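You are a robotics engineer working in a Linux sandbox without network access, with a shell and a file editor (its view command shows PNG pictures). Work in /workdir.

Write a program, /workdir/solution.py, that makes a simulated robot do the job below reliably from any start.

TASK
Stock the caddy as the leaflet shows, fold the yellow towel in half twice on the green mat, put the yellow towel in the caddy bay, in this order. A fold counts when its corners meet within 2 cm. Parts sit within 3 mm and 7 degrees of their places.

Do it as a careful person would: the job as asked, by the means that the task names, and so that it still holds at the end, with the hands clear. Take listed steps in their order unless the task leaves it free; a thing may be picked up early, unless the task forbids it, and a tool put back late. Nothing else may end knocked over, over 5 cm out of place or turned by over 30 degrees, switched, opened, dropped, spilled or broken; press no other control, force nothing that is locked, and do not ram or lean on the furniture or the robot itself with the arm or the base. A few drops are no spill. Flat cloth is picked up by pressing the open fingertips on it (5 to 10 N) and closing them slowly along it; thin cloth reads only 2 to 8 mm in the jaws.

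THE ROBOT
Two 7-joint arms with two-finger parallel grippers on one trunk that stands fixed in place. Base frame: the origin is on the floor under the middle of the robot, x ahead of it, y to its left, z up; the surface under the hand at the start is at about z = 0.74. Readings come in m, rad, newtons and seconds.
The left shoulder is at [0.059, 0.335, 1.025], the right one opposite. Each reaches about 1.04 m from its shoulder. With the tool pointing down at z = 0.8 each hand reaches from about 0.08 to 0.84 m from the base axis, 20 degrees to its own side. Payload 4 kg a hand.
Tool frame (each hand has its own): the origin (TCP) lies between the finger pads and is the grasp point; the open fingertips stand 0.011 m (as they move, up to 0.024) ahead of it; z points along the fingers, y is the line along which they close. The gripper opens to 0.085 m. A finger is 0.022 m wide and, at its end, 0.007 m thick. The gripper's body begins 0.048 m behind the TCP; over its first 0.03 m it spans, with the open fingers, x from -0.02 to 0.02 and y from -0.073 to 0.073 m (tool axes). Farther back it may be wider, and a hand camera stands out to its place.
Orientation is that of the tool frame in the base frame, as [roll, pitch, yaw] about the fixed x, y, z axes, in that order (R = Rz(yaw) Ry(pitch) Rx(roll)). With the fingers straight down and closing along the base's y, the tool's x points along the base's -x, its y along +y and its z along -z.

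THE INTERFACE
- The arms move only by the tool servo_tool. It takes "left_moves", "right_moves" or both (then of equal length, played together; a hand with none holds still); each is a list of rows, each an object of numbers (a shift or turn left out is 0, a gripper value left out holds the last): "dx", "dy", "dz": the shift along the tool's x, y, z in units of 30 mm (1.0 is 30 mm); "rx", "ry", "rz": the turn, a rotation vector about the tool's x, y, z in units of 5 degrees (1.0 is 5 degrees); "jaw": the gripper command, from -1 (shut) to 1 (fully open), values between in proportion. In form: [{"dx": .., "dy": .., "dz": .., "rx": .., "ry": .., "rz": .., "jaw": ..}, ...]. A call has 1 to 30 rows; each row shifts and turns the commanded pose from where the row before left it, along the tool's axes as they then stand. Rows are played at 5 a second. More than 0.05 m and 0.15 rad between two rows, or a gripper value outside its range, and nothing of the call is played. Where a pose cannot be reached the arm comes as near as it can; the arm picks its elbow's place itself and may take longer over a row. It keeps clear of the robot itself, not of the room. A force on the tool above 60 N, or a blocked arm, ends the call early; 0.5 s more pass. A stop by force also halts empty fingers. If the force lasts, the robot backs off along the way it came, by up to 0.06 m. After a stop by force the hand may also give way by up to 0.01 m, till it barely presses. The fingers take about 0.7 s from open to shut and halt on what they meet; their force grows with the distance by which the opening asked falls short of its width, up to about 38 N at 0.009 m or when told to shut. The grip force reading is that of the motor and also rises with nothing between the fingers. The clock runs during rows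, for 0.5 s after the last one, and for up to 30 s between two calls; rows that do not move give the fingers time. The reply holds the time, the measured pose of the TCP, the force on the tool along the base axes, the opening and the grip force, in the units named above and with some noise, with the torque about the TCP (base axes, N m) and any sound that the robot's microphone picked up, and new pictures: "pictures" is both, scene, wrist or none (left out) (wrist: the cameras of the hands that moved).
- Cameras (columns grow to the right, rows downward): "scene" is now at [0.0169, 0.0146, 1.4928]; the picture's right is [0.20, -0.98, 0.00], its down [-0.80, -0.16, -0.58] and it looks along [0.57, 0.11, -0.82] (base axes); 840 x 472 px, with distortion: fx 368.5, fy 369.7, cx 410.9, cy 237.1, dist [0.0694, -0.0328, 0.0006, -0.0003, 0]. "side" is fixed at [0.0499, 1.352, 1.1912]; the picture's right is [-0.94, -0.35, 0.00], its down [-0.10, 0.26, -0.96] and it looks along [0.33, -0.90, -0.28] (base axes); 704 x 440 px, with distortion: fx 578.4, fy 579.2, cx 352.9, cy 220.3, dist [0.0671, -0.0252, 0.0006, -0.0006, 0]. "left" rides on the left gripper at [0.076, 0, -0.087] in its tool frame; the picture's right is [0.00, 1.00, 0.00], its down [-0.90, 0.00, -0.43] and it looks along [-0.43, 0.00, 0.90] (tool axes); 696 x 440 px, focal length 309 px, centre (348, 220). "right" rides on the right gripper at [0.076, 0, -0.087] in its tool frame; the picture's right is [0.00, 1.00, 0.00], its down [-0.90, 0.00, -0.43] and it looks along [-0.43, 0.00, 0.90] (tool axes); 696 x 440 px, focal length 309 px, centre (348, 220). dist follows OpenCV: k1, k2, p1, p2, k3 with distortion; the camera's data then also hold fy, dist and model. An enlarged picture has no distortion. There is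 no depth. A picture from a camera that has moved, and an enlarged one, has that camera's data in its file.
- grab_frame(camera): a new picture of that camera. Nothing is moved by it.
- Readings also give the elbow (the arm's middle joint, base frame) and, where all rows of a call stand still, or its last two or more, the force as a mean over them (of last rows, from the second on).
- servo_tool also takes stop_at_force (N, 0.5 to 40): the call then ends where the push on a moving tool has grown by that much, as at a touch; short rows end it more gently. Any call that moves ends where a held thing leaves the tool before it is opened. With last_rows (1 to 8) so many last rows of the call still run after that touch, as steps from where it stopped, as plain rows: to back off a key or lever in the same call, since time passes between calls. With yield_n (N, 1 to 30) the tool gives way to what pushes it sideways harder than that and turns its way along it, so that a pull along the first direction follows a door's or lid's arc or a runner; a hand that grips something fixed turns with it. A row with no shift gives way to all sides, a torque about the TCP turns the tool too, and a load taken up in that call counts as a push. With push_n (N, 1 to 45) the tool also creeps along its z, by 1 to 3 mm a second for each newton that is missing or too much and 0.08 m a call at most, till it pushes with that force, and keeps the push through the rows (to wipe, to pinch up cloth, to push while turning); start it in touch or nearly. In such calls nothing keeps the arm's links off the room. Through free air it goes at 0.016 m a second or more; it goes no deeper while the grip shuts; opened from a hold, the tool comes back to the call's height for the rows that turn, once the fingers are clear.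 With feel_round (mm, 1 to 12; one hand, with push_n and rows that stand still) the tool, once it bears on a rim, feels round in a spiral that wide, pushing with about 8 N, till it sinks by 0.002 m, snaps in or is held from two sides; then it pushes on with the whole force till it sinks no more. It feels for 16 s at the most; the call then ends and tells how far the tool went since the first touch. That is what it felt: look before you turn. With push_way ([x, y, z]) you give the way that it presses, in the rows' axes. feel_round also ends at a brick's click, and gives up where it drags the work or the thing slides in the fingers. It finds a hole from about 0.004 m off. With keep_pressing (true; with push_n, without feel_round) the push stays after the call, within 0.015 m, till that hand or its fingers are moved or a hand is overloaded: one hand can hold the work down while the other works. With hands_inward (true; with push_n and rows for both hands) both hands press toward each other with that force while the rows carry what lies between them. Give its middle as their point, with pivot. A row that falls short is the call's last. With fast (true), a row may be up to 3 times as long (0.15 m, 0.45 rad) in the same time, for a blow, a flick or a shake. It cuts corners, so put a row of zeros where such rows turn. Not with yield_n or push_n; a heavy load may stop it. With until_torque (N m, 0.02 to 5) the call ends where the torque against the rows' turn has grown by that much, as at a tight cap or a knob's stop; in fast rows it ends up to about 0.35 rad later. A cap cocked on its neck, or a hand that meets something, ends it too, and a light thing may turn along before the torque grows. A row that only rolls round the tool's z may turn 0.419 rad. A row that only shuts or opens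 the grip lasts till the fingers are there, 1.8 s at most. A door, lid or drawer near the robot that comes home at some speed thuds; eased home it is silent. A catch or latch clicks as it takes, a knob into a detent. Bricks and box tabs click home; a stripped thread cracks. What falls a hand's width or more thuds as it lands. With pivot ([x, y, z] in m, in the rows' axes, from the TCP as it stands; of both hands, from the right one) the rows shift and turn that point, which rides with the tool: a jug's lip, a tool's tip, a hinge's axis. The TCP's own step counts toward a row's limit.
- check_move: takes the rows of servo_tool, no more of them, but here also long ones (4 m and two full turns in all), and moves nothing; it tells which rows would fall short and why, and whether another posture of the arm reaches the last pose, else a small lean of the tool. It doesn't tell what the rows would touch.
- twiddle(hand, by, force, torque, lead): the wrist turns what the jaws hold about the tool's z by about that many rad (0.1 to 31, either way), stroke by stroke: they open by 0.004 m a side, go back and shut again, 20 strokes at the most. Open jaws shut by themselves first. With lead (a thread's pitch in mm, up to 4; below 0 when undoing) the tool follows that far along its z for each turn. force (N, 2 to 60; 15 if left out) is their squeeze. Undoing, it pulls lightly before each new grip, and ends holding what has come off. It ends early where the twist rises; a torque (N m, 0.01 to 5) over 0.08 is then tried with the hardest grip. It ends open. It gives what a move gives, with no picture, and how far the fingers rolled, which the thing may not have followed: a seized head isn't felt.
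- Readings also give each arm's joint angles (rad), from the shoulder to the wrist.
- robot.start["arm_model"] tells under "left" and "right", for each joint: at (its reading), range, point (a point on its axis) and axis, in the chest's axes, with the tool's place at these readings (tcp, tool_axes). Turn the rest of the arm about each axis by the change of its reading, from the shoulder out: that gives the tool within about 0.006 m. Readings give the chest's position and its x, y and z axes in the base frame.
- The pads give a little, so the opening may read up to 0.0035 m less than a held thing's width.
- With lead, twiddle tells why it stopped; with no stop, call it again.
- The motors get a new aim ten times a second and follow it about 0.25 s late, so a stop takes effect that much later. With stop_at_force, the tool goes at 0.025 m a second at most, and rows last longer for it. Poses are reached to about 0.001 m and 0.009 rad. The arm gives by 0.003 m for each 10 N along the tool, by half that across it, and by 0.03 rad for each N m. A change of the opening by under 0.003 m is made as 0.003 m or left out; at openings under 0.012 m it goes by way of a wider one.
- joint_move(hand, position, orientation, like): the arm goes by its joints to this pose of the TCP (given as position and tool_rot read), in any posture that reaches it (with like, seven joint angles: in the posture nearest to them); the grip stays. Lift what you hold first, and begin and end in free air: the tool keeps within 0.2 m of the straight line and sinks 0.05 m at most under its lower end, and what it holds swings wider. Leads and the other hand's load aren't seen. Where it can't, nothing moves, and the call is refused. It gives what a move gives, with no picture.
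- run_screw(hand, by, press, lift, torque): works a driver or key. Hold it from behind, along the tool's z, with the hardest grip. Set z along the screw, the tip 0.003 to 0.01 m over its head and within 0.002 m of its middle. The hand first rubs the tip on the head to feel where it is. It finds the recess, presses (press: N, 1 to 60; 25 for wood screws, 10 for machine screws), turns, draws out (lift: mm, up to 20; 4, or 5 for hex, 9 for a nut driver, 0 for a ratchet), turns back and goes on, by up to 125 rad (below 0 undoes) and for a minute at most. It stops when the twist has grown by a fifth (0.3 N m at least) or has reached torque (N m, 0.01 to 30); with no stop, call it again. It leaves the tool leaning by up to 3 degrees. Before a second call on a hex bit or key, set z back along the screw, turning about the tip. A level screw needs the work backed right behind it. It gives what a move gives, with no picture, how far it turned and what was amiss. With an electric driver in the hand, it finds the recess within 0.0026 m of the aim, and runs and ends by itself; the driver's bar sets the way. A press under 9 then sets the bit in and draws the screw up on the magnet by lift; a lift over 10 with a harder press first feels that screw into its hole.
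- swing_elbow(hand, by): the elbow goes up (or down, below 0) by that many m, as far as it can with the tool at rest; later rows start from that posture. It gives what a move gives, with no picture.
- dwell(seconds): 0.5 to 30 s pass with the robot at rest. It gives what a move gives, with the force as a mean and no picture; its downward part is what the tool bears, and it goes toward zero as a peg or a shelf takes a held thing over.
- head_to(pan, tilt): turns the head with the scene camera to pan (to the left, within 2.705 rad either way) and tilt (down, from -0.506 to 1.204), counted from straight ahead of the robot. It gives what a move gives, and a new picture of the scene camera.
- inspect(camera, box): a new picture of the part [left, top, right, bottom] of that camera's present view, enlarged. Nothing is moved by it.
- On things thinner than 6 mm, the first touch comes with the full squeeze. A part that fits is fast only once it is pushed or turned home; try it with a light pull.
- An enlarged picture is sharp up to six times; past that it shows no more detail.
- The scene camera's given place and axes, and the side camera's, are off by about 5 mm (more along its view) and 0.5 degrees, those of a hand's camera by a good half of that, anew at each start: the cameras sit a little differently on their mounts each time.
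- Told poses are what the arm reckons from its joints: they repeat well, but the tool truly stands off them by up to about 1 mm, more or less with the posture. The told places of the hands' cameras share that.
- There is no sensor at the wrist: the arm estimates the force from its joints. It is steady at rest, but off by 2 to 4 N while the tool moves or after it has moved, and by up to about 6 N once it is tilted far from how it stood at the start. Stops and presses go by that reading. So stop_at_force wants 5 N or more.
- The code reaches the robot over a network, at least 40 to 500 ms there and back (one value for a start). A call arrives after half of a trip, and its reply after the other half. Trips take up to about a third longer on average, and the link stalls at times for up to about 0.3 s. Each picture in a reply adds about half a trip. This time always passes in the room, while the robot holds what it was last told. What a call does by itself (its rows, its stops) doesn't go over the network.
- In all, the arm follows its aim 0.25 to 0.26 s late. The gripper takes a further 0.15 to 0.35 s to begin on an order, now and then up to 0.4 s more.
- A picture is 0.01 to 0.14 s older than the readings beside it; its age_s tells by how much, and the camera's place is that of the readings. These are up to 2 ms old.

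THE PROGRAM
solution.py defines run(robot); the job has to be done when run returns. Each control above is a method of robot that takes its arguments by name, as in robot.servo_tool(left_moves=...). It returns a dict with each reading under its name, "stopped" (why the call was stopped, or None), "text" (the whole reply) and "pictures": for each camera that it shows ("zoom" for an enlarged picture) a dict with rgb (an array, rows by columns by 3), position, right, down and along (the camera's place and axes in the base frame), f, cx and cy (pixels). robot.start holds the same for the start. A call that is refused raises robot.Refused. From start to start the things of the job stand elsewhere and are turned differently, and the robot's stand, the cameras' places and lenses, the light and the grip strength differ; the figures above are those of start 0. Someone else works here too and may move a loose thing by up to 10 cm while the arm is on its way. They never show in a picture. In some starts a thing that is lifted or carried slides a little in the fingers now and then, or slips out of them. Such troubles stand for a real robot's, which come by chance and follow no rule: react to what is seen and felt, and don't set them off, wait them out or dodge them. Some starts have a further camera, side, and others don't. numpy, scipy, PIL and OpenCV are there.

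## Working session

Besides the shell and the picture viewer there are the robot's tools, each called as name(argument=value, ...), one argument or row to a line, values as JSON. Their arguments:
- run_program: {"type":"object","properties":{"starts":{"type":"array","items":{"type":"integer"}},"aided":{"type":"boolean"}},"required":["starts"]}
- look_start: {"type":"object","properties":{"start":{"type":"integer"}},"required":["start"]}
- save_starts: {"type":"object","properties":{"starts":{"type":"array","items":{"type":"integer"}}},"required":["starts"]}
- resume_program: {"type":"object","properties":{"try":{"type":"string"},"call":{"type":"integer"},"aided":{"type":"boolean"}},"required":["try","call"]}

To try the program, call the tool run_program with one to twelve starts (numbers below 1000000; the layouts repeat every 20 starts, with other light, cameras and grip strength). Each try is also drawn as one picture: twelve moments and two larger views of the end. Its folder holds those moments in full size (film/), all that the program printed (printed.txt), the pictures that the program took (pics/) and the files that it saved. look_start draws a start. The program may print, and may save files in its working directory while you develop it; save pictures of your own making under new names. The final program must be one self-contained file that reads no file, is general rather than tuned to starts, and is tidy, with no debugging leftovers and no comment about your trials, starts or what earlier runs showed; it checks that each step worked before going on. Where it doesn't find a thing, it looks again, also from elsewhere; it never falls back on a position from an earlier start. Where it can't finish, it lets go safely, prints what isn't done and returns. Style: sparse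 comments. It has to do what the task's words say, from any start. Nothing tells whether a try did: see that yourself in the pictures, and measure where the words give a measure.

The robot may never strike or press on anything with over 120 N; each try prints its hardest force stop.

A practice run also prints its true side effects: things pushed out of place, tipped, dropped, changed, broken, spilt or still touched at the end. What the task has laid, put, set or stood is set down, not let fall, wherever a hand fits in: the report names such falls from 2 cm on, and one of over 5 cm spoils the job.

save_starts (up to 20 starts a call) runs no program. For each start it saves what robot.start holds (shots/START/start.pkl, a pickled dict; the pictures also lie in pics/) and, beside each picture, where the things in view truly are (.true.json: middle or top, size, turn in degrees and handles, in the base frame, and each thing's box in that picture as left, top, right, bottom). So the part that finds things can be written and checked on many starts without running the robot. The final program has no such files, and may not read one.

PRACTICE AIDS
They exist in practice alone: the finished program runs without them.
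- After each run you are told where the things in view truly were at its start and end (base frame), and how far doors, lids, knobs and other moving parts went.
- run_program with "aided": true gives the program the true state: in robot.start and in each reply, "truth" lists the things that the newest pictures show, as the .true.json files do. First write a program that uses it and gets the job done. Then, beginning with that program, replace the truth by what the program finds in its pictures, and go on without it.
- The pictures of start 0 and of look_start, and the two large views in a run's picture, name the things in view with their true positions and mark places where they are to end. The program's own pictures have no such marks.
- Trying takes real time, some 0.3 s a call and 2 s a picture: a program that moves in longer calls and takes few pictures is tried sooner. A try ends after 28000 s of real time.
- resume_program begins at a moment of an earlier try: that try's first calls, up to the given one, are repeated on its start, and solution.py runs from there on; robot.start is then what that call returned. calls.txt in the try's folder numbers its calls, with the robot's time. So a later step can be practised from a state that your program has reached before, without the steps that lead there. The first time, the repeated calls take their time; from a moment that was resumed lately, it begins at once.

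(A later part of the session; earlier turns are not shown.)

```bash
cd /workdir && cat src/towel.py
```

```text
X, Y = np.eye(2)
SHUT_TIP = 0.024
SKEW = 0.25
LEANS = sorted((l for l in np.mgrid[-1.12:1.13:0.07, -1.12:1.13:0.07].reshape(2, -1).T if norm(l) < 1.13), key=norm)
SIDE_LEANS = np.array([0, 0.05, -0.05, 0.1, -0.1, 0.15, -0.15, 0.2, -0.2, 0.3, -0.3, 0.45, -0.45, 0.6, -0.6, 0.8, -0.8])


class Lost(Exception):
    """The towel left a hand, or the hands could not follow."""


class Grip:
    """A pinch with one fingertip set down at xy and the other w farther along closing.

    Level fingertips on the cloth take the top layer alone. Tilted, the first one ploughs in from outside an edge and takes every layer.
    """

    def __init__(self, xy, closing, w, tilt=0.0):
        self.xy, self.closing, self.w, self.tilt = xy, closing, w, tilt

    def pose(self):
        R = down(self.yaw, self.tilt * self.closing + self.side * heading(self.yaw))
        across = R[:, 1] * np.sign(R[:2, 1] @ self.closing)
        return at(self.xy, MAT + 0.0065 * self.tilt + 0.011 * abs(np.sin(self.side))) + self.w / 2 * across - tip(self.w) * R[:, 2], R

    def ways(self, hand, posts, swing=0.0, cost=0.0, side_cost=1.0):
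        """Copies for each yaw and side lean in which the hand can pinch so and then turn by swing."""
        found = []
        for yaw in bearing(self.closing) + np.array([1, -1]) * np.pi / 2:
            r = roll(hand, self.xy, yaw)
            if abs(r) > 2.7 or abs(r + swing) > 2.7 - 0.3 * min(abs(swing), 1):
                continue
            for side in SIDE_LEANS:
                way = copy.copy(self)
                way.yaw, way.side, way.cost = yaw, side, cost + side_cost * abs(side) + 0.02 * abs(r) + max(0, abs(r) - 2.4)
                p, R = way.pose()
                if in_reach(hand, p, R, 0.02) and in_reach(hand, p + 0.07 * UP, R, 0.02) and gap_to_posts(hand_balls(p, R, self.w), posts) > 0.005:
                    way.balls = np.r_[hand_balls(p, R, self.w), arm_balls(hand, p, R)]
                    found.append(way)
        return found


def best_pair(lefts, rights):
    """The cheapest grips that keep the two arms apart, and their cost."""
    for f, g in sorted(itertools.product(lefts, rights), key=lambda t: t[0].cost + t[1].cost)[:2000]:
        if gap_between(f.balls, g.balls) > 0.015:
            return {"left": f, "right": g}, f.cost + g.cost
    return None, np.inf


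def foot(cloth, grip, tip_xy):
    """Where the first fingertip goes for a grip at this tip of the outline."""
    if grip.tilt:
        return cloth.edge_before(tip_xy + 0.014 * grip.inward, grip.closing) - 0.005 * grip.closing
    return cloth.foothold(tip_xy, grip.closing, grip.w) - grip.w / 2 * grip.closing


def tip_grips(cloth, i, closing, slack, on_top, hand, posts, swing=0.0):
    """Ways to pinch point i of the outline, closing up to slack off this direction."""
    found = []
    for off in np.radians(np.arange(-90, 91, 15)):
        grip = Grip(None, heading(bearing(closing) + off), 0.042, 0.0 if on_top else 0.06)
        if abs(off) < slack and grip.closing @ cloth.inward(i) > 0.3:
            grip.tip, grip.inward = cloth.rim[i], cloth.inward(i)
            grip.xy = foot(cloth, grip, grip.tip)
            found += grip.ways(hand, posts, swing, 0.5 * abs(off), 0.4 if on_top else 1.0)
    return found


def posture(hand, xy, height, yaw, posts, lean=(0.0, 0.0)):
    """The pose with the shut fingertips here, leaning by as little as reach and the things on the table ask."""
    for extra in LEANS + LEANS[:1]:
        R = down(yaw, extra + lean)
        p = at(xy, MAT + height + 0.011 * np.sin(norm(extra))) - SHUT_TIP * R[:, 2]
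        if in_reach(hand, p, R) and gap_to_posts(hand_balls(p, R, 0.02)[4:], posts) > 0.012:
            break
    return p, R


class Bar:
    """Both hands with the towel between them, as the ends of a level bar that points from the right hand to the left."""

    def __init__(self, job):
        self.job, self.posts = job, job.posts()
        self.measure()
        self.yaws = {h: yaw_lean(job.rot(h))[0] - self.angle for h in HANDS}

    def measure(self):
        left, right = (self.job.fingertips(h)[:2] for h in HANDS)
        self.middle, self.length, self.angle = (left + right) / 2, norm(left - right), bearing(left - right)

    def poses(self, xy, height, angle, length):
        for apart in np.arange(0, 0.6, 0.05):
            poses = {h: posture(h, xy + s * length / 2 * heading(angle), height, self.yaws[h] + angle, self.posts, -s * apart * heading(angle))
                     for h, s in zip(HANDS, (1, -1))}
            if gap_between(*(hand_balls(*poses[h], 0.02) for h in HANDS)) > 0.02:
                break
        return poses

    def go(self, *stops, angle=None, length=None, speed=0.12, strict=True, **options):
        """Through these stops, each a middle and a height over the mat; the angle and the length change on the way to the first."""
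        self.measure()
        angle, length = self.angle + (0 if angle is None else wrap(angle - self.angle)), length or self.length
        now = np.r_[self.middle, self.job.fingertips("left")[2] - MAT, self.angle, self.length]
        steps = []
        for xy, height in stops:
            goal = np.r_[xy, height, angle, length]
            n = int(max(norm((goal - now)[:3]) / 0.1, abs((goal - now)[3]) / 0.3)) + 1
            steps += [self.poses(q[:2], *q[2:]) for q in np.linspace(now, goal, n + 1)[1:]]
            now = goal
        self.job.go({h: [s[h] for s in steps] for h in HANDS}, speed, **options)
        self.measure()
        short = not options and max(norm(self.job.pos(h) - steps[-1][h][0]) for h in HANDS) > 0.01
        if strict and (short or not all(map(self.job.holds_cloth, HANDS))):
            log("LOST", short, [self.job.width(h) for h in HANDS])
            raise Lost

    def lay(self, end, way, drop, drag, low):
        """Draws the cloth, which hangs by drop, down along way until the fingertips are at end; its tail is dragged by about drag."""
        start = end - (drop + drag) * way
        self.go((start, drop + 0.008), (start + (0.04 + drag) * way, drop - 0.02 - 0.7 * drag), (end - 0.03 * way, low + 0.022), (end, low), speed=0.08)


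class Spreader(Bench):
    """Gets the towel to lie flat on the mat."""

    def fingertips(self, hand):
        return self.pos(hand) + SHUT_TIP * self.rot(hand)[:, 2]

    def holds_cloth(self, hand):
        return self.jaw[hand] < -0.99 and self.width(hand) > 0.0003

    def survey_towel(self):
        way = heading(outward("left", self.mat))
        aside = np.array([min(self.mat[0], 0.45), self.mat[1] - 0.45, 1.05])
        self.go({"left": [(at(self.mat - 0.12 * way, 1.12), down(bearing(-way), 0.42 * way), MAX_OPEN)],
                 "right": [(aside, down(outward("right", aside) + np.pi), 0.04)]}, speed=0.24)
        self.view = self.look("left")
        return Cloth(self.view, self.mat, Plan(self.mat, 0.36, 0.0015, MAT + 0.003))

    def close_look(self, hand, xy, half):
        return Cloth(self.look(hand), self.mat, Plan(xy, half, 0.001, MAT + 0.002))

    def hover(self, grips):
        poses = {h: grip.pose() for h, grip in grips.items()}
        high = {h: at(p[:2] + 0.03 * (len(grips) - 1) * np.sign(SHOULDER[h][1]) * Y, 0.95) for h, (p, R) in poses.items()}
        self.go({h: [(high[h], reaching(h, high[h], *yaw_lean(R)), grips[h].w), (p + 0.07 * UP, R)] for h, (p, R) in poses.items()}, speed=0.22)
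        if max(norm(self.pos(h) - p - 0.07 * UP) for h, (p, R) in poses.items()) > 0.006:
            log("NOT THERE")
            raise Lost

    def pinch(self, grips):
        poses = {h: grip.pose() for h, grip in grips.items()}
        self.go({h: [(p + 0.03 * UP, R), (p + 0.007 * UP,)] for h, (p, R) in poses.items()}, speed=0.1)
        rows = {}
        for h, grip in grips.items():
            widths = np.linspace(grip.w, 0.014, 6)
            slide = bool(grip.tilt) * np.sign(poses[h][1][:2, 1] @ grip.closing) * (widths[0] - widths[1]) / 2 / 0.03
            rows[h] = [{"jaw": self.jaw[h]}] * 4 + [{"dy": slide, "jaw": 2 * w / MAX_OPEN - 1} for w in widths[1:]]
        self.play(rows, push_n=5)
        log("   down", [round(1000 * (self.fingertips(h)[2] - MAT), 1) for h in grips], [round(self.force(h)[2], 1) for h in grips], [grips[h].side for h in grips])
        self.go({h: [(self.pos(h) + z / 1000 * UP, None, 0.0) for z in (1, 1.5, 2, 2.5, 3, 3.5, 4, 6, 12, 20, 28)] for h in grips})
        log("   pinched", [self.width(h) for h in grips])
        if not all(map(self.holds_cloth, grips)):
            self.go({h: [(self.pos(h) - 0.02 * UP,)] for h in grips}, speed=0.1)
            self.let_go({h: -grip.closing for h, grip in grips.items()}, 0.02, 0.03)
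            raise Lost

    def pinch_tips(self, grips):
        self.hover(grips)
        for h, grip in grips.items():
            close = self.close_look(h, grip.tip, 0.1)
            found = [xy for xy in (close.farthest(-grip.inward, grip.tip, reach) for reach in (0.02, 0.05)) if xy is not None]
            if not found:
                log("NO TIP")
                raise Lost
            grip.xy = foot(close, grip, found[0])
        self.pinch(grips)

    def rise(self, hands):
        self.go({h: [self.leaning(h, at(self.pos(h)[:2] + k * np.sign(SHOULDER[h][1]) * Y, max(self.pos(h)[2], z))) for k, z in ((0, 0.88), (0.03, 0.96))] for h in hands})

    def let_go(self, ways, w, sweep):
        """Opens toward each hand's way and strokes on along it, so that the pinched ridge lies down flat."""
        start = {h: self.pos(h) for h in ways}
        self.go({h: [(start[h] + at(way * w * k / 4, 0), None, w * k / 2) for k in (1, 2)] + [(None,)] * 2 for h, way in ways.items()})
        self.go({h: [self.leaning(h, start[h] + at(way * (w / 2 + k * sweep), z)) for k, z in ((1, 0), (1.3, 0.05))] for h, way in ways.items()}, speed=0.06)
        self.let_go_at = [p[:2] for p in start.values()]
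        self.rise(ways)

    def shake_out(self, cloth, on_top):
        """Hangs the towel from one outlying point and draws it down across the mat, which leaves a corner at its tail."""
        tips = sorted(cloth.tips(), key=lambda t: -0.05 * t[1] - norm(cloth.rim[t[0]] - cloth.centre) - self.dice.normal(0, 0.01))
        posts = self.posts()
        for i, _ in tips:
            grips = tip_grips(cloth, i, cloth.inward(i), 1.2, on_top, "left", posts)
            if grips:
                break
        else:
            raise Unfinished("the towel is out of reach")
        grip = min(grips, key=lambda g: g.cost)
        drawing("it%02d" % self.round, self.view, cloth, [grip.tip])
        self.pinch_tips({"left": grip})
        way, start = unit((0.6, 0.8)), self.mat - 0.15
        stops = ((start, 0.46), (start, 0.42), (start + 0.36 * way, 0.07), (start + 0.42 * way, 0.01))
        path = [posture("left", xy, height, bearing(way) + np.pi / 2, posts) for xy, height in stops]
        self.go({"left": [posture("left", self.fingertips("left"), height, grip.yaw, posts) for height in (0.15, 0.36)] + path[:1]})
        self.go({"left": path[1:]}, speed=0.12)
        self.let_go({"left": way}, 0.03, 0.02)

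    def choose_pair(self, cloth):
        """Grips at two points that likely lie on one edge of the towel, and whether these are its corners."""
        posts, like = self.posts(), dict(cloth.tips())
        pairs = [(i, j) for i in like for j in like if i != j]
        for i in [i for i in like if like[i] > 0.2]:
            after, before = cloth.legs(i)
            pairs += [(i, after), (before, i)]
        options = []
        for i, j in pairs:
            d, stray, q = norm(cloth.rim[i] - cloth.rim[j]), cloth.stray(i, j), [like.get(k, 0.0) for k in (i, j)]
            stale = sum(norm(cloth.rim[k] - xy) < 0.07 for k in (i, j) for xy in self.let_go_at)
            if d > 0.11 and (j - i) % len(cloth.rim) < len(cloth.rim) / 2:
                score = 0.12 * sum(np.sqrt(q)) + 0.5 * min(d, 0.62 - d) - (2 - 1.5 * np.sqrt(min(q))) * stray - 0.06 * stale
                options.append((score + self.dice.normal(0, 0.002 * self.round), i, j, cloth.area > 0.7 * AREA and 0.275 < d < 0.335 and stray < 0.015))
        best = (0.1, None, False)
        for score, i, j, clean in sorted(options)[::-1]:
            if score < best[0]:
                break
            for ends in ((i, j), (j, i)):
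                swing = wrap(np.pi / 2 - bearing(cloth.rim[ends[0]] - cloth.rim[ends[1]]))
                if abs(swing) < 2.0:
                    layered = [cloth.area < 0.6 * AREA and like.get(k, 0) > 0.2 and min(norm(cloth.rim[e] - cloth.rim[k]) for e in cloth.legs(k)) > 0.12 for k in ends]
                    grips, cost = best_pair(*(tip_grips(cloth, k, left_of(cloth.rim[j] - cloth.rim[i]), 1.6, top, h, posts, swing) for h, k, top in zip(HANDS, ends, layered)))
                    if score - 0.04 * cost - 0.005 * abs(swing) > best[0]:
                        best = score - 0.04 * cost - 0.005 * abs(swing), grips, clean
        log("   best %.3f" % best[0], best[2])
        return best[1:]

    def lay_out(self, bar, length=None):
        """Lays whatever hangs from the hands down away from the robot, so that its free edge ends up within easy reach."""
        start = np.array([max(self.mat[0] - 0.23, 0.28), self.mat[1] - 0.015])
        bar.go((bar.middle, 0.36), length=length, strict=False)
        bar.go((start, 0.36), angle=np.pi / 2, strict=False)
        bar.go((start, 0.32), (start + 0.26 * X, 0.07), (start + 0.32 * X, 0.02), (start + 0.335 * X, 0.006), strict=False)
        self.let_go({h: X for h in HANDS}, 0.016, 0.05)

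    def spread(self, grips, taut):
        self.pinch_tips(grips)
        bar = Bar(self)
        bar.go((bar.middle, 0.16), (bar.middle, 0.36), length=bar.length - 0.004, speed=0.15)
        if not taut:
            bar.go((np.array([max(self.mat[0] - 0.19, 0.3), self.mat[1]]), 0.37), angle=np.pi / 2, speed=0.15)
            bar.go((bar.middle, 0.37), length=0.44, stop_at_force=5)
            log("   taut", mm(bar.length))
        self.lay_out(bar, bar.length - 0.006 * (not taut))

    def smooth(self, corner, centre):
        """Strokes a curled corner flat."""
        way, posts = unit(corner - centre), self.posts()
        yaw = min(bearing(way) + np.array([1, -1]) * np.pi / 2, key=lambda y: abs(roll("left", corner, y)))
        path = [(*posture("left", corner + d * way, height, yaw, posts), 0.0) for d, height in ((-0.08, 0.18), (-0.08, 0.03), (-0.07, 0.0045), (0.005, 0.0045), (0.015, 0.04))]
        self.go({"left": path[:2]})
        self.go({"left": path[2:]}, speed=0.07)
        self.rise(["left"])

    def recover(self):
        """Puts down whatever the hands still hold and lifts them clear."""
        if any(map(self.holds_cloth, HANDS)):
            held = [h for h in HANDS if self.jaw[h] < -0.99]
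            if len(held) == 2:
                return self.lay_out(Bar(self))
        self.rise([h for h in HANDS if self.pos(h)[2] < 0.95] or HANDS)


class Folder(Spreader):
    """Folds the flat towel by lifting it along the fold line and laying the hanging halves down on each other."""

    def line_grips(self, quad, swing_to, insets):
        """Top grips at both ends of a line that halves the quad, closing across that line."""
        posts, best = self.posts(), (None, np.inf)
        for k in range(4):
            a, b, c, d = np.roll(quad, k, 0)
            ends = (a + b) / 2, (c + d) / 2
            swing = wrap(swing_to - bearing(ends[0] - ends[1]))
            if abs(swing) < 2.0 and norm(ends[0] - ends[1]) < 1.3 * norm(a - b):
                closing = -left_of(unit(ends[0] - ends[1]))
                ways = [Grip(xy + inset * unit(quad.mean(0) - xy) - 0.022 * closing, closing, 0.044).ways(h, posts, swing, 0.03 * abs(swing), 1.0 if inset > 0.01 else 10.0)
                        for h, xy, inset in zip(HANDS, ends, insets)]
                best = min(best, best_pair(*ways), key=lambda t: t[1])
        return best[0]

    def centre_grip(self, hand, grip, inset, shift):
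        """Moves a hovering grip to the middle of its edge, but for shift along its closing direction; returns the edge's length."""
        inward = left_of(grip.closing) * (-1 if hand == "left" else 1)
        xy = grip.xy + grip.w / 2 * grip.closing
        cloth = self.close_look(hand, xy, 0.2)
        if not cloth.found:
            raise Lost
        edge = xy - inward * cloth.reach(xy, -inward, np.outer(np.linspace(-0.025, 0.025, 6), grip.closing))
        ahead, behind = (cloth.reach(edge, s * grip.closing, np.outer(np.linspace(0.012, 0.05, 8), inward)) for s in (1, -1))
        middle = edge + inset * inward + ((ahead - behind) / 2 + shift) * grip.closing
        log("   centre", hand, "moved", mm([(middle - xy) @ grip.closing, (middle - xy) @ inward]), "edge", mm(ahead + behind))
        if norm(middle - xy) > 0.025:
            raise Lost
        grip.xy = middle - grip.w / 2 * grip.closing
        return ahead + behind

    def first_fold(self, grips):
        self.hover(grips)
        span = np.mean([self.centre_grip(h, grips[h], 0.021, -0.0035) for h in HANDS])
        self.pinch(grips)
        bar, way, drop = Bar(self), -left_of(heading(SKEW)), span / 2 - 0.017
        end = np.array([np.clip(0.56, self.mat[0] - 0.02, self.mat[0] + 0.04), self.mat[1] - 0.13])
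        bar.go((bar.middle, drop + 0.03), speed=0.1)
        bar.go((end - (drop + 0.04) * way, drop + 0.03), angle=SKEW, speed=0.1)
        bar.lay(end, way, drop, 0.04, 0.008)
        self.let_go({h: way for h in HANDS}, 0.016, 0.025)
        gaps(self, "fold1", way, heading(SKEW))

    def bare_lower_layer(self, grip):
        """Draws the top layer's edge back from under the left hand, whose grip can then take the layer below."""
        inward = -left_of(grip.closing)
        for _ in range(3):
            before, (p, R) = grip.xy, grip.pose()
            rest = {"left": [(p + at(0.021 * inward, z),) for z in (0.03, 0.008)]}
            self.go(rest, speed=0.1)
            still = {"jaw": self.jaw["left"]}
            self.play({"left": [still] * 4 + [dict(still, dx=np.sign(R[:2, 0] @ inward) * 0.0045 / 0.03)] * 4}, push_n=4)
            log("   dragged", round(1000 * (self.fingertips("left")[2] - MAT), 1), round(self.force("left")[2], 1))
            self.go({"left": [(self.pos("left") + 0.02 * UP,), (p + 0.07 * UP, R)]}, speed=0.1)
            self.centre_grip("left", grip, -0.004, 0.002)
            if (grip.xy - before) @ inward < 0.003:
                break

    def second_fold(self, grips):
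        self.hover(grips)
        span = self.centre_grip("left", grips["left"], -0.004, 0.002)
        gaps(self, "before drag", -left_of(heading(SKEW)), heading(SKEW))
        self.bare_lower_layer(grips["left"])
        gaps(self, "after drag", -left_of(heading(SKEW)), heading(SKEW))
        zoom(self, "left", "zb%02d" % self.round)
        self.centre_grip("right", grips["right"], 0.021, 0.002)
        self.pinch(grips)
        bar, self.drop = Bar(self), span / 2 - 0.015
        end = np.array([max(self.mat[0] - 0.16, 0.4), self.mat[1] - 0.09])
        bar.go((bar.middle, self.drop + 0.03), speed=0.1)
        bar.go((end + (self.drop + 0.04) * X, self.drop + 0.03), angle=np.pi / 2, speed=0.1)
        bar.lay(end, -X, self.drop, 0.04, 0.011)
        self.ridges = {h: self.fingertips(h)[:2] for h in HANDS}
        self.let_go({h: -X for h in HANDS}, 0.02, 0.0)
        gaps(self, "fold2", -X, Y)

    def carry(self):
        """Takes the folded towel by the ridges that the last fold left, and lays it in the bay."""
        posts = self.posts()
        grips, _ = best_pair(*(Grip(self.ridges[h] - 0.027 * X, X, 0.038, 0.15).ways(h, posts) for h in HANDS))
        self.hover(grips)
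        zoom(self, "left", "zc%02d" % self.round)
        self.pinch(grips)
        bar, way, high = Bar(self), -heading(self.caddy[2]), self.drop + 0.07
        end = placed(self.caddy, BAY + (-0.066, 0.01))
        bar.go((bar.middle + 0.03 * X, 0.08), (bar.middle + 0.1 * X, self.drop + 0.02), (bar.middle + 0.1 * X, high), speed=0.1)
        middle = end - 0.07 * way
        bar.go((np.array([middle[0], bar.middle[1]]), high), (middle, high), (end - (self.drop + 0.008) * way, high), angle=self.caddy[2] + np.pi / 2, speed=0.1)
        bar.lay(end, way, self.drop, 0.008, 0.013)
        self.let_go({h: way for h in HANDS}, 0.016, 0.0)
        gaps(self, "bay", -X, Y)

    def fold(self):
        self.dice, self.let_go_at = np.random.default_rng(0), []
        folds = smoothed = 0
        for self.round in range(ROUNDS):
            cloth = self.survey_towel()
            if not cloth.found:
                raise Unfinished("the towel was not found")
            quad, (short, stray), share = cloth.quad(), cloth.flaws(), cloth.area / AREA
            log("===", self.round, self.state["clock"], "folds", folds, "area %.2f" % share, "box", mm(cloth.box()), "short", mm(np.minimum(short, 1)), "stray", mm(stray), towel(self)["lies_open"], mm(towel(self)["own_corners"]))
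            drawing("it%02d" % self.round, self.view, cloth)
            done, folds = folds, 0
            try:
                if done == 2 and share < 0.34:
                    return self.carry()
                if done == 1 and 0.45 < share < 0.6 and stray < 0.015:
                    grips = self.line_grips(quad, np.pi / 2, (-0.004, 0.021))
                    if grips:
                        self.second_fold(grips)
                        folds = 2
                        continue
                if share > 0.95 and short.max() < 0.009 and stray < 0.012:
                    grips = self.line_grips(quad, SKEW, (0.021, 0.021))
                    if grips:
                        self.first_fold(grips)
                        folds = 1
                        continue
                if share > 0.88 and 0.009 <= short.max() < 0.05 and not smoothed:
                    for corner in quad[short >= 0.009]:
                        self.smooth(corner, cloth.centre)
                    smoothed = 1
                    continue
                smoothed = 0
                grips, taut = self.choose_pair(cloth) if self.let_go_at else (None, False)
                if grips:
                    drawing("it%02d" % self.round, self.view, cloth, [g.tip for g in grips.values()])
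                    self.spread(grips, taut)
                else:
                    self.shake_out(cloth, done > 0 or self.round and self.dice.random() < 0.4)
            except Lost:
                self.recover()
        raise Unfinished("the towel is not folded")
```

```bash
cd /workdir && cat src/cloth.py && cat exp/dbg.py exp/res.py exp/r2.py exp/u9.py mk2.sh mk3.sh mk.sh
```

```text
MAT_HALF = np.array([0.22, 0.21])
AREA = 0.295 * 0.32


def left_of(v):
    return np.array([-v[1], v[0]])


def find_mat(view):
    """The middle of the green mat, and how well it matches."""
    plan = Plan((0.55, 0.2), 0.55, 0.004, MAT)
    rg, _, light = chroma(view.sample(plan.points), 0.6)
    green = np.clip((0.1 - rg) / 0.08, 0, 1) * (light > 15)
    offset = np.abs(Plan((0, 0), 0.26, plan.step, 0).points[..., :2]) - MAT_HALF
    inner, outer = ((offset.max(-1) // 0.03 == k).astype(np.float32) for k in (-1, 0))
    score = cv2.filter2D(green, -1, inner / inner.sum() - outer / outer.sum(), borderType=cv2.BORDER_CONSTANT)
    return plan.points.reshape(-1, 3)[score.argmax(), :2], float(score.max())


class Cloth:
    """The towel's outline on a level plan, anticlockwise in steps of 2 mm; within masks what may belong to it."""

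    def __init__(self, view, mat, plan, within=True):
        self.plan = plan
        around = Plan(mat, 0.19, 0.004, MAT)
        rg, gb, light = chroma(view.sample(around.points), 0.5)
        green = (light > 15) & (rg < np.percentile(rg[light > 15], 10) + 0.06)
        mat_rg, mat_gb = np.median(rg[green]), np.median(gb[green])
        rg, gb, self.light = chroma(view.sample(plan.points))
        rg, gb = rg - mat_rg, gb - mat_gb
        on_mat = (np.abs(plan.points[..., :2] - mat) < MAT_HALF - 0.015).all(-1)
        yellow = (gb > 0.42) & (rg > 0.12) & (rg < 0.65) | on_mat & (rg > 0.18) & (gb > 0.15)
        self.mask = ndimage.binary_fill_holes(largest(closed(opened(yellow & within, 2), 2)))
        self.area = self.mask.sum() * plan.step ** 2
        self.found = self.area > 0.0006
        if not self.found:
            return
        self.depth = ndimage.distance_transform_edt(self.mask) * plan.step
        rim = ndimage.gaussian_filter1d(plan.xy(outline(self.mask)), 1.5, axis=0, mode="wrap")
        if np.sum(rim[:, 0] * np.roll(rim[:, 1], -1) - rim[:, 1] * np.roll(rim[:, 0], -1)) < 0:
            rim = rim[::-1]
        run = np.r_[0, np.cumsum(np.linalg.norm(np.diff(rim, axis=0), axis=1))]
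        self.rim = np.c_[tuple(np.interp(np.arange(0, run[-1], 0.002), run, c) for c in rim.T)]
        self.centre = plan.points[self.mask][:, :2].mean(0)

    def inside(self, xy):
        c = self.plan.cell(xy)
        return ndimage.map_coordinates(self.depth, [c[..., 1], c[..., 0]], order=1)

    def bend(self, k):
        """The left turn of the outline at each point, between chords of k points."""
        a, b = self.rim - np.roll(self.rim, k, 0), np.roll(self.rim, -k, 0) - self.rim
        return np.arctan2(a[:, 0] * b[:, 1] - a[:, 1] * b[:, 0], (a * b).sum(1))

    def tips(self):
        """Points that stick out: index on the outline, and how much each is like a free corner."""
        near, mid, far = self.bend(6), self.bend(14), self.bend(30)
        both = near + mid
        peaks = np.flatnonzero((both == ndimage.maximum_filter1d(both, 21, mode="wrap")) & (both > 0.7))
        odd = ((near - 1.4) ** 2 + (mid - 1.5) ** 2 + (far - 1.55) ** 2) / 0.35 ** 2
        return [(i, float(np.exp(-odd[i] / 2))) for i in peaks]

    def inward(self, i):
        n = len(self.rim)
        return left_of(unit(self.rim[(i + 14) % n] - self.rim[i - 14]))

    def stray(self, i, j):
        """How far the outline from i on to j strays from a straight line."""
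        part = np.roll(self.rim, -i, 0)[:(j - i) % len(self.rim) + 1]
        return float(np.abs((part - part[0]) @ left_of(unit(part[-1] - part[0]))).max())

    def farthest(self, way, near=None, reach=1.0):
        """The point of the outline that lies farthest this way, within reach of near; None if there is none."""
        rim = self.rim[np.linalg.norm(self.rim - (self.centre if near is None else near), axis=1) < reach] if self.found else []
        return rim[np.argmax(rim @ way)] if len(rim) else None

    def edge_before(self, xy, inward):
        """Where a fingertip that slides inward through xy first meets the cloth."""
        along, aside = (self.rim - xy) @ inward, (self.rim - xy) @ left_of(inward)
        lane = (np.abs(aside) < 0.011) & (along > -0.04) & (along < 0.02)
        return xy + inward * (along[lane].min() if lane.any() else -0.008)

    def foothold(self, corner, closing, w):
        """The point nearest to the corner at which both fingertips rest on cloth."""
        grid = corner + np.mgrid[-0.07:0.07:0.002, -0.07:0.07:0.002].reshape(2, -1).T
        tips = np.array([s * (w / 2 + 0.003) * closing + t * left_of(closing) for s in (-1, 1) for t in (-0.007, 0.007)])
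        lack = np.maximum(0.003 - self.inside(grid[:, None] + tips), 0).sum(1)
        return grid[np.argmin(np.linalg.norm(grid - corner, axis=1) + 12 * lack)]

    def legs(self, i):
        """Where the straight stretches of the outline on both sides of point i end."""
        n = len(self.rim)
        reach = [max(k for k in range(5, min(155, n // 2), 5) if k == 5 or self.stray(*(i, (i + s * k) % n)[::s]) < 0.007) for s in (1, -1)]
        return (i + reach[0]) % n, (i - reach[1]) % n

    def quad(self):
        """The corners, anticlockwise, of the four straight lines along the middle parts of the outline's sides."""
        angle = np.radians(cv2.minAreaRect(self.rim.astype(np.float32))[2])
        ends = [np.argmax(self.rim @ heading(angle + np.pi / 4 + k * np.pi / 2)) for k in range(4)]
        lines = []
        for i, j in zip(np.roll(ends, 1), ends):
            n = max((j - i) % len(self.rim), 5)
            vx, vy, x, y = cv2.fitLine(np.roll(self.rim, -i, 0)[n // 8:n - n // 8].astype(np.float32), cv2.DIST_L1, 0, 1e-4, 1e-4).ravel()
            lines.append(np.cross((x, y, 1), (x + vx, y + vy, 1)))
        corners = np.cross(lines, np.roll(lines, -1, 0))
        return corners[:, :2] / (corners[:, 2:] + 1e-12)

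    def flaws(self):
        """How far the outline stays short of each of these corners, and how far it strays from the lines at most."""
        quad = self.quad()
        stray = max(abs(cv2.pointPolygonTest(quad.astype(np.float32), tuple(map(float, p)), True)) for p in self.rim)
        return np.linalg.norm(self.rim - quad[:, None], axis=-1).min(1), stray

    def reach(self, xy, way, lanes):
        """How far the cloth reaches this way from xy, as the median over lanes given by their shifts from xy."""
        found = []
        for shift in lanes:
            d = self.rim - xy - shift
            found += [(d @ way)[np.abs(d @ left_of(way)) < 0.002].max(initial=-1)]
        return float(np.median(found))

    def box(self):
        """The sides of the smallest rectangle round it, short one first."""
        return np.sort(cv2.minAreaRect(self.rim.astype(np.float32))[1])


def log(*a):
    with open("log.txt", "a") as f:
        print(*a, file=f)


def thing(b, name):
    for t in b.state.get("truth", []):
        if t["name"] == name:
            return t


def towel(b):
    return thing(b, "yellow towel")


def mm(v):
    return np.round(np.asarray(v, float) * 1000).astype(int).tolist()


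def show(b, tag="", hands=HANDS):
    s = b.state
    log(tag, "t", s["clock"], (s.get("stopped") or "")[:70])
    for h in hands:
        y, l = yaw_lean(b.rot(h))
        log("   ", h, mm(s[h + "_position"]), "yaw %.0f lean %.0f" % (np.degrees(y), np.degrees(norm(l))), "F", s[h + "_force"], "w", s[h + "_gripper_width"], "g", s[h + "_grasp_force"])
    t = towel(b)
    if t:
        log("    towel", mm(t["own_corners"]), t["lies_open"], t["top_z"])


def snap(b, name, reply, cam):
    cv2.imwrite(name + ".jpg", reply["pictures"][cam]["rgb"][:, :, ::-1])


STARTS = {0: [0.508, 0.193, 1.005], 1: [0.45, 0.095, 1.029], 2: [0.453, 0.084, 1.061], 3: [0.452, 0.084, 1.046], 4: [0.527, 0.132, 0.983], 5: [0.376, 0.025, 1.019], 6: [0.446, 0.108, 1.071], 7: [0.416, 0.197, 1.076], 8: [0.447, 0.108, 1.051], 9: [0.376, 0.011, 0.992], 10: [0.437, 0.143, 1.067], 11: [0.449, 0.097, 1.047], 12: [0.454, 0.074, 1.091], 13: [0.52, 0.159, 1.017], 14: [0.455, 0.068, 1.055], 15: [0.451, 0.093, 1.083], 16: [0.514, 0.176, 1.03], 17: [0.505, 0.2, 1.036], 18: [0.375, 0.033, 1.035], 19: [0.449, 0.097, 1.035]}


def which(robot):
    return min(STARTS, key=lambda k: norm(np.subtract(STARTS[k], robot.start["left_position"])))


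def drawing(name, v, c, marks=()):
    im = v.sample(c.plan.points)[:, :, ::-1].copy()
    for p in marks:
        cv2.circle(im, tuple(map(int, c.plan.cell(p))), 5, (255, 0, 0), 2)
    im = im[::-1, ::-1].copy()
    n = c.plan.n - 1
    for i, q in c.tips():
        p = (n - c.plan.cell(c.rim[i])).astype(int)
        cv2.circle(im, tuple(map(int, p)), 3, (0, 0, 255), 1)
        cv2.putText(im, '%d' % (q * 100), (int(p[0]) + 4, int(p[1])), 0, 0.45, (255, 255, 255), 1)
    im = im[50:-50, 50:-50].copy()
    cv2.putText(im, '%.2f' % (c.area / .09), (320, 16), 0, 0.6, (255, 255, 255), 2)
    cv2.imwrite(name + ".jpg", im)


_note = Body.note


def note(self, reply):
    for line in reply.get("text", "").split("\n"):
        if not line.startswith(("clock", "left_", "right_", "chest", "head", "left joints", "right joints", "taken")) and "times; it has" not in line and line:
            log("      >", reply.get("clock"), line[:260])
    return _note(self, reply)


Body.note = note


def report(b):
    ts = b.state.get("truth", [])
    c = thing(b, "tractor caddy")
    if c:
        pose = np.r_[c["centre"][:2], np.radians(c["yaw"] + 90)]
        for t in ts:
            if "foot_top_z" in t and t is not c:
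                d = local(pose, np.array(t["centre"][:2])) - HOLES[:, :2]
                i = np.argmin(np.linalg.norm(d, axis=1))
                log("TRUE", t["name"][:12], i, mm(d[i]), t["foot_top_z"][0], t["tilt"], t["yaw"] if "spark" in t["name"] else "")


ROUNDS = 12


def nearest_corner(b, p):
    t = towel(b)
    if not t:
        return None
    d = np.array(t["own_corners"])[:, :len(p)] - p
    i = int(np.argmin(np.linalg.norm(d, axis=1)))
    return i, mm(d[i])


def gaps(b, tag, way, side):
    t = towel(b)
    if not t:
        return log("   gaps", tag, "no truth")
    c = np.array(t["own_corners"])
    d = np.linalg.norm(c[:, None] - c, axis=-1)
    q = np.c_[c[:, :2] @ way, c[:, :2] @ side, c[:, 2] - MAT]
    if d.max() < 0.1:
        o = np.argsort(q[:, 2])
        log("   gaps", tag, "max", mm(d.max()), [(int(i), mm(q[i] - q[o[0]] * [1, 1, 0])) for i in o])
    else:
        pairs = min((((0, 1), (2, 3)), ((0, 3), (1, 2))), key=lambda p: d[p[0]] + d[p[1]])
        pairs = [sorted(p, key=lambda i: q[i, 2]) for p in sorted(pairs, key=lambda p: -q[p[0], 1])]
        log("   gaps", tag, [((int(i), int(j)), mm(q[j] - q[i])) for i, j in pairs])


def zoom(b, h, name, box=(98, 60, 598, 380)):
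    r = b.note(b.robot.inspect(camera=h, box=list(box)))
    cv2.imwrite(name + ".jpg", r["pictures"]["zoom"]["rgb"][:, :, ::-1])


CAL = {0: ([[0.00373, -0.00111, 0.00321, 0.00182, 0.00198, 0.00062], [-2e-05, -0.00044, 0.00247, 0.00055, 3e-05, 4e-05]], [0.5748, -0.0098, -0.0012], [0.6068, 0.3342]), 1: ([[0.00095, 0.0007, 0.00065, -0.00153, 0.00055, 0.00021], [-0.00319, 0.00176, -0.00228, -0.00085, -0.00104, -0.00024]], [0.6246, -0.1111, -0.0004], [0.6566, 0.2409]), 2: ([[0.00124, -0.00059, -0.00154, 4e-05, 0.00101, 0.00034], [0.00164, 0.00039, 0.00493, -0.00015, 0.00109, 0.00035]], [0.5753, -0.1094, -0.0023], [0.6113, 0.2226]), 3: ([[0.00083, -0.00356, -0.00121, 0.00077, 0.00055, 0.00017], [0.00014, 0.00213, 0.00198, -0.00043, 0.00013, 4e-05]], [0.4759, -0.0597, -0.0018], [0.5079, 0.2763]), 4: ([[0.00236, 0.001, -0.0021, -0.00051, 0.00104, 0.00029], [0.00139, 0.0004, 0.00932, -0.00011, 0.00115, 0.00042]], [0.525, -0.0587, -0.0011], [0.557, 0.2933]), 5: ([[0.00051, 0.00084, -0.00443, -0.00093, 0.00063, 0.00025], [0.00016, 0.00301, 0.00108, -0.00111, 0.00023, 9e-05]], [0.4752, -0.2095, 0.0006], [0.5032, 0.1345]), 6: ([[0.00107, 0.00042, -0.00159, -0.00069, 0.0007, 0.00023], [-0.00155, -1e-05, 0.00057, 0.0008, -0.00066, -0.00017]], [0.4751, -0.0596, 0.0002], [0.4951, 0.2844]), 7: ([[0.00043, -0.00294, 0.00265, 5e-05, 0.0001, 1e-05], [-0.00026, 0.00064, 0.00104, -0.00051, -0.00016, -5e-05]], [0.4748, -0.0096, -0.001], [0.5028, 0.3424]), 8: ([[-0.00172, 0.00014, -0.00792, -0.00057, -0.00094, -0.00026], [0.00033, -0.00273, 0.00088, 0.00096, 0.00024, 8e-05]], [0.5249, -0.0601, -0.0045], [0.5569, 0.2879]), 9: ([[-0.00307, -0.00012, 0.0003, -0.00033, -0.00076, -0.00014], [0.00078, -0.00087, 0.00085, 0.00082, -5e-05, -0.00012]], [0.4756, -0.2103, 0.0015], [0.5036, 0.1377]), 10: ([[-0.00031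, -0.00299, 0.00237, 0.0009, -0.00021, -7e-05], [0.00156, 0.00065, -0.00474, -0.00026, 0.00053, 0.0001]], [0.4253, -0.0607, -0.0002], [0.4533, 0.2913]), 11: ([[-0.00073, 0.00033, 0.00097, -0.00078, -0.00154, -0.00057], [0.00026, -0.00073, 0.00406, 0.00052, 0.00185, 0.00072]], [0.4747, -0.1092, 0.0003], [0.5027, 0.2348])}


def resumed(robot, k):
    b = Folder(robot)
    m, c, mat = CAL[k]
    b.mount, b.caddy, b.mat = {h: np.array(x) for h, x in zip(HANDS, m)}, np.array(c), np.array(mat)
    b.stocked = list(range(8))
    b.dice, b.let_go_at, b.round = np.random.default_rng(0), [], 0
    return b


def C(b):
    return np.array(towel(b)["own_corners"])


def run(robot):
    b = Folder(robot)
    view = View(robot.start["pictures"]["scene"])
    b.find_caddy()
    guess = b.caddy
    for h in HANDS:
        b.calibrate(h)
    b.mat = find_mat(view)[0] + (b.caddy - guess)[:2]
    log("cal", [b.mount[h].round(5).tolist() for h in HANDS], b.caddy.round(4).tolist(), b.mat.round(4).tolist())
    b.stocked = list(range(8))
    try:
        b.fold()
    except Unfinished as e:
        log("UNFINISHED", e)
    bay = at(placed(b.caddy, BAY), FLOOR)
    b.park("right")
    b.fly("left", *eye_pose("left", bay, outward("left", bay) + np.pi, 0.2, 0.0), MAX_OPEN)
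    cv2.imwrite("it99.jpg", b.look("left").sample(Plan(bay, 0.19, 0.001, 0.75).points)[::-1, ::-1, ::-1])
    gaps(b, "end", X, Y)


def run(robot):
    b = resumed(robot, 10)
    b.fold()
    bay = at(placed(b.caddy, BAY), FLOOR)
    b.park("right")
    b.fly("left", *eye_pose("left", bay, outward("left", bay) + np.pi, 0.2, 0.0), MAX_OPEN)
    cv2.imwrite("it99.jpg", b.look("left").sample(Plan(bay, 0.19, 0.001, 0.75).points)[::-1, ::-1, ::-1])
cd /workdir; ./mk.sh src/base.py src/see.py src/caddy.py src/parts.py src/cloth.py src/shop.py src/towel.py exp/dbg.py "$@"
#!/bin/sh
cat exp/res.py "$1" > tmp/_x.py && ./mk2.sh tmp/_x.py
#!/bin/bash
cat "$@" > /workdir/solution.py
python3 -m py_compile /workdir/solution.py
```

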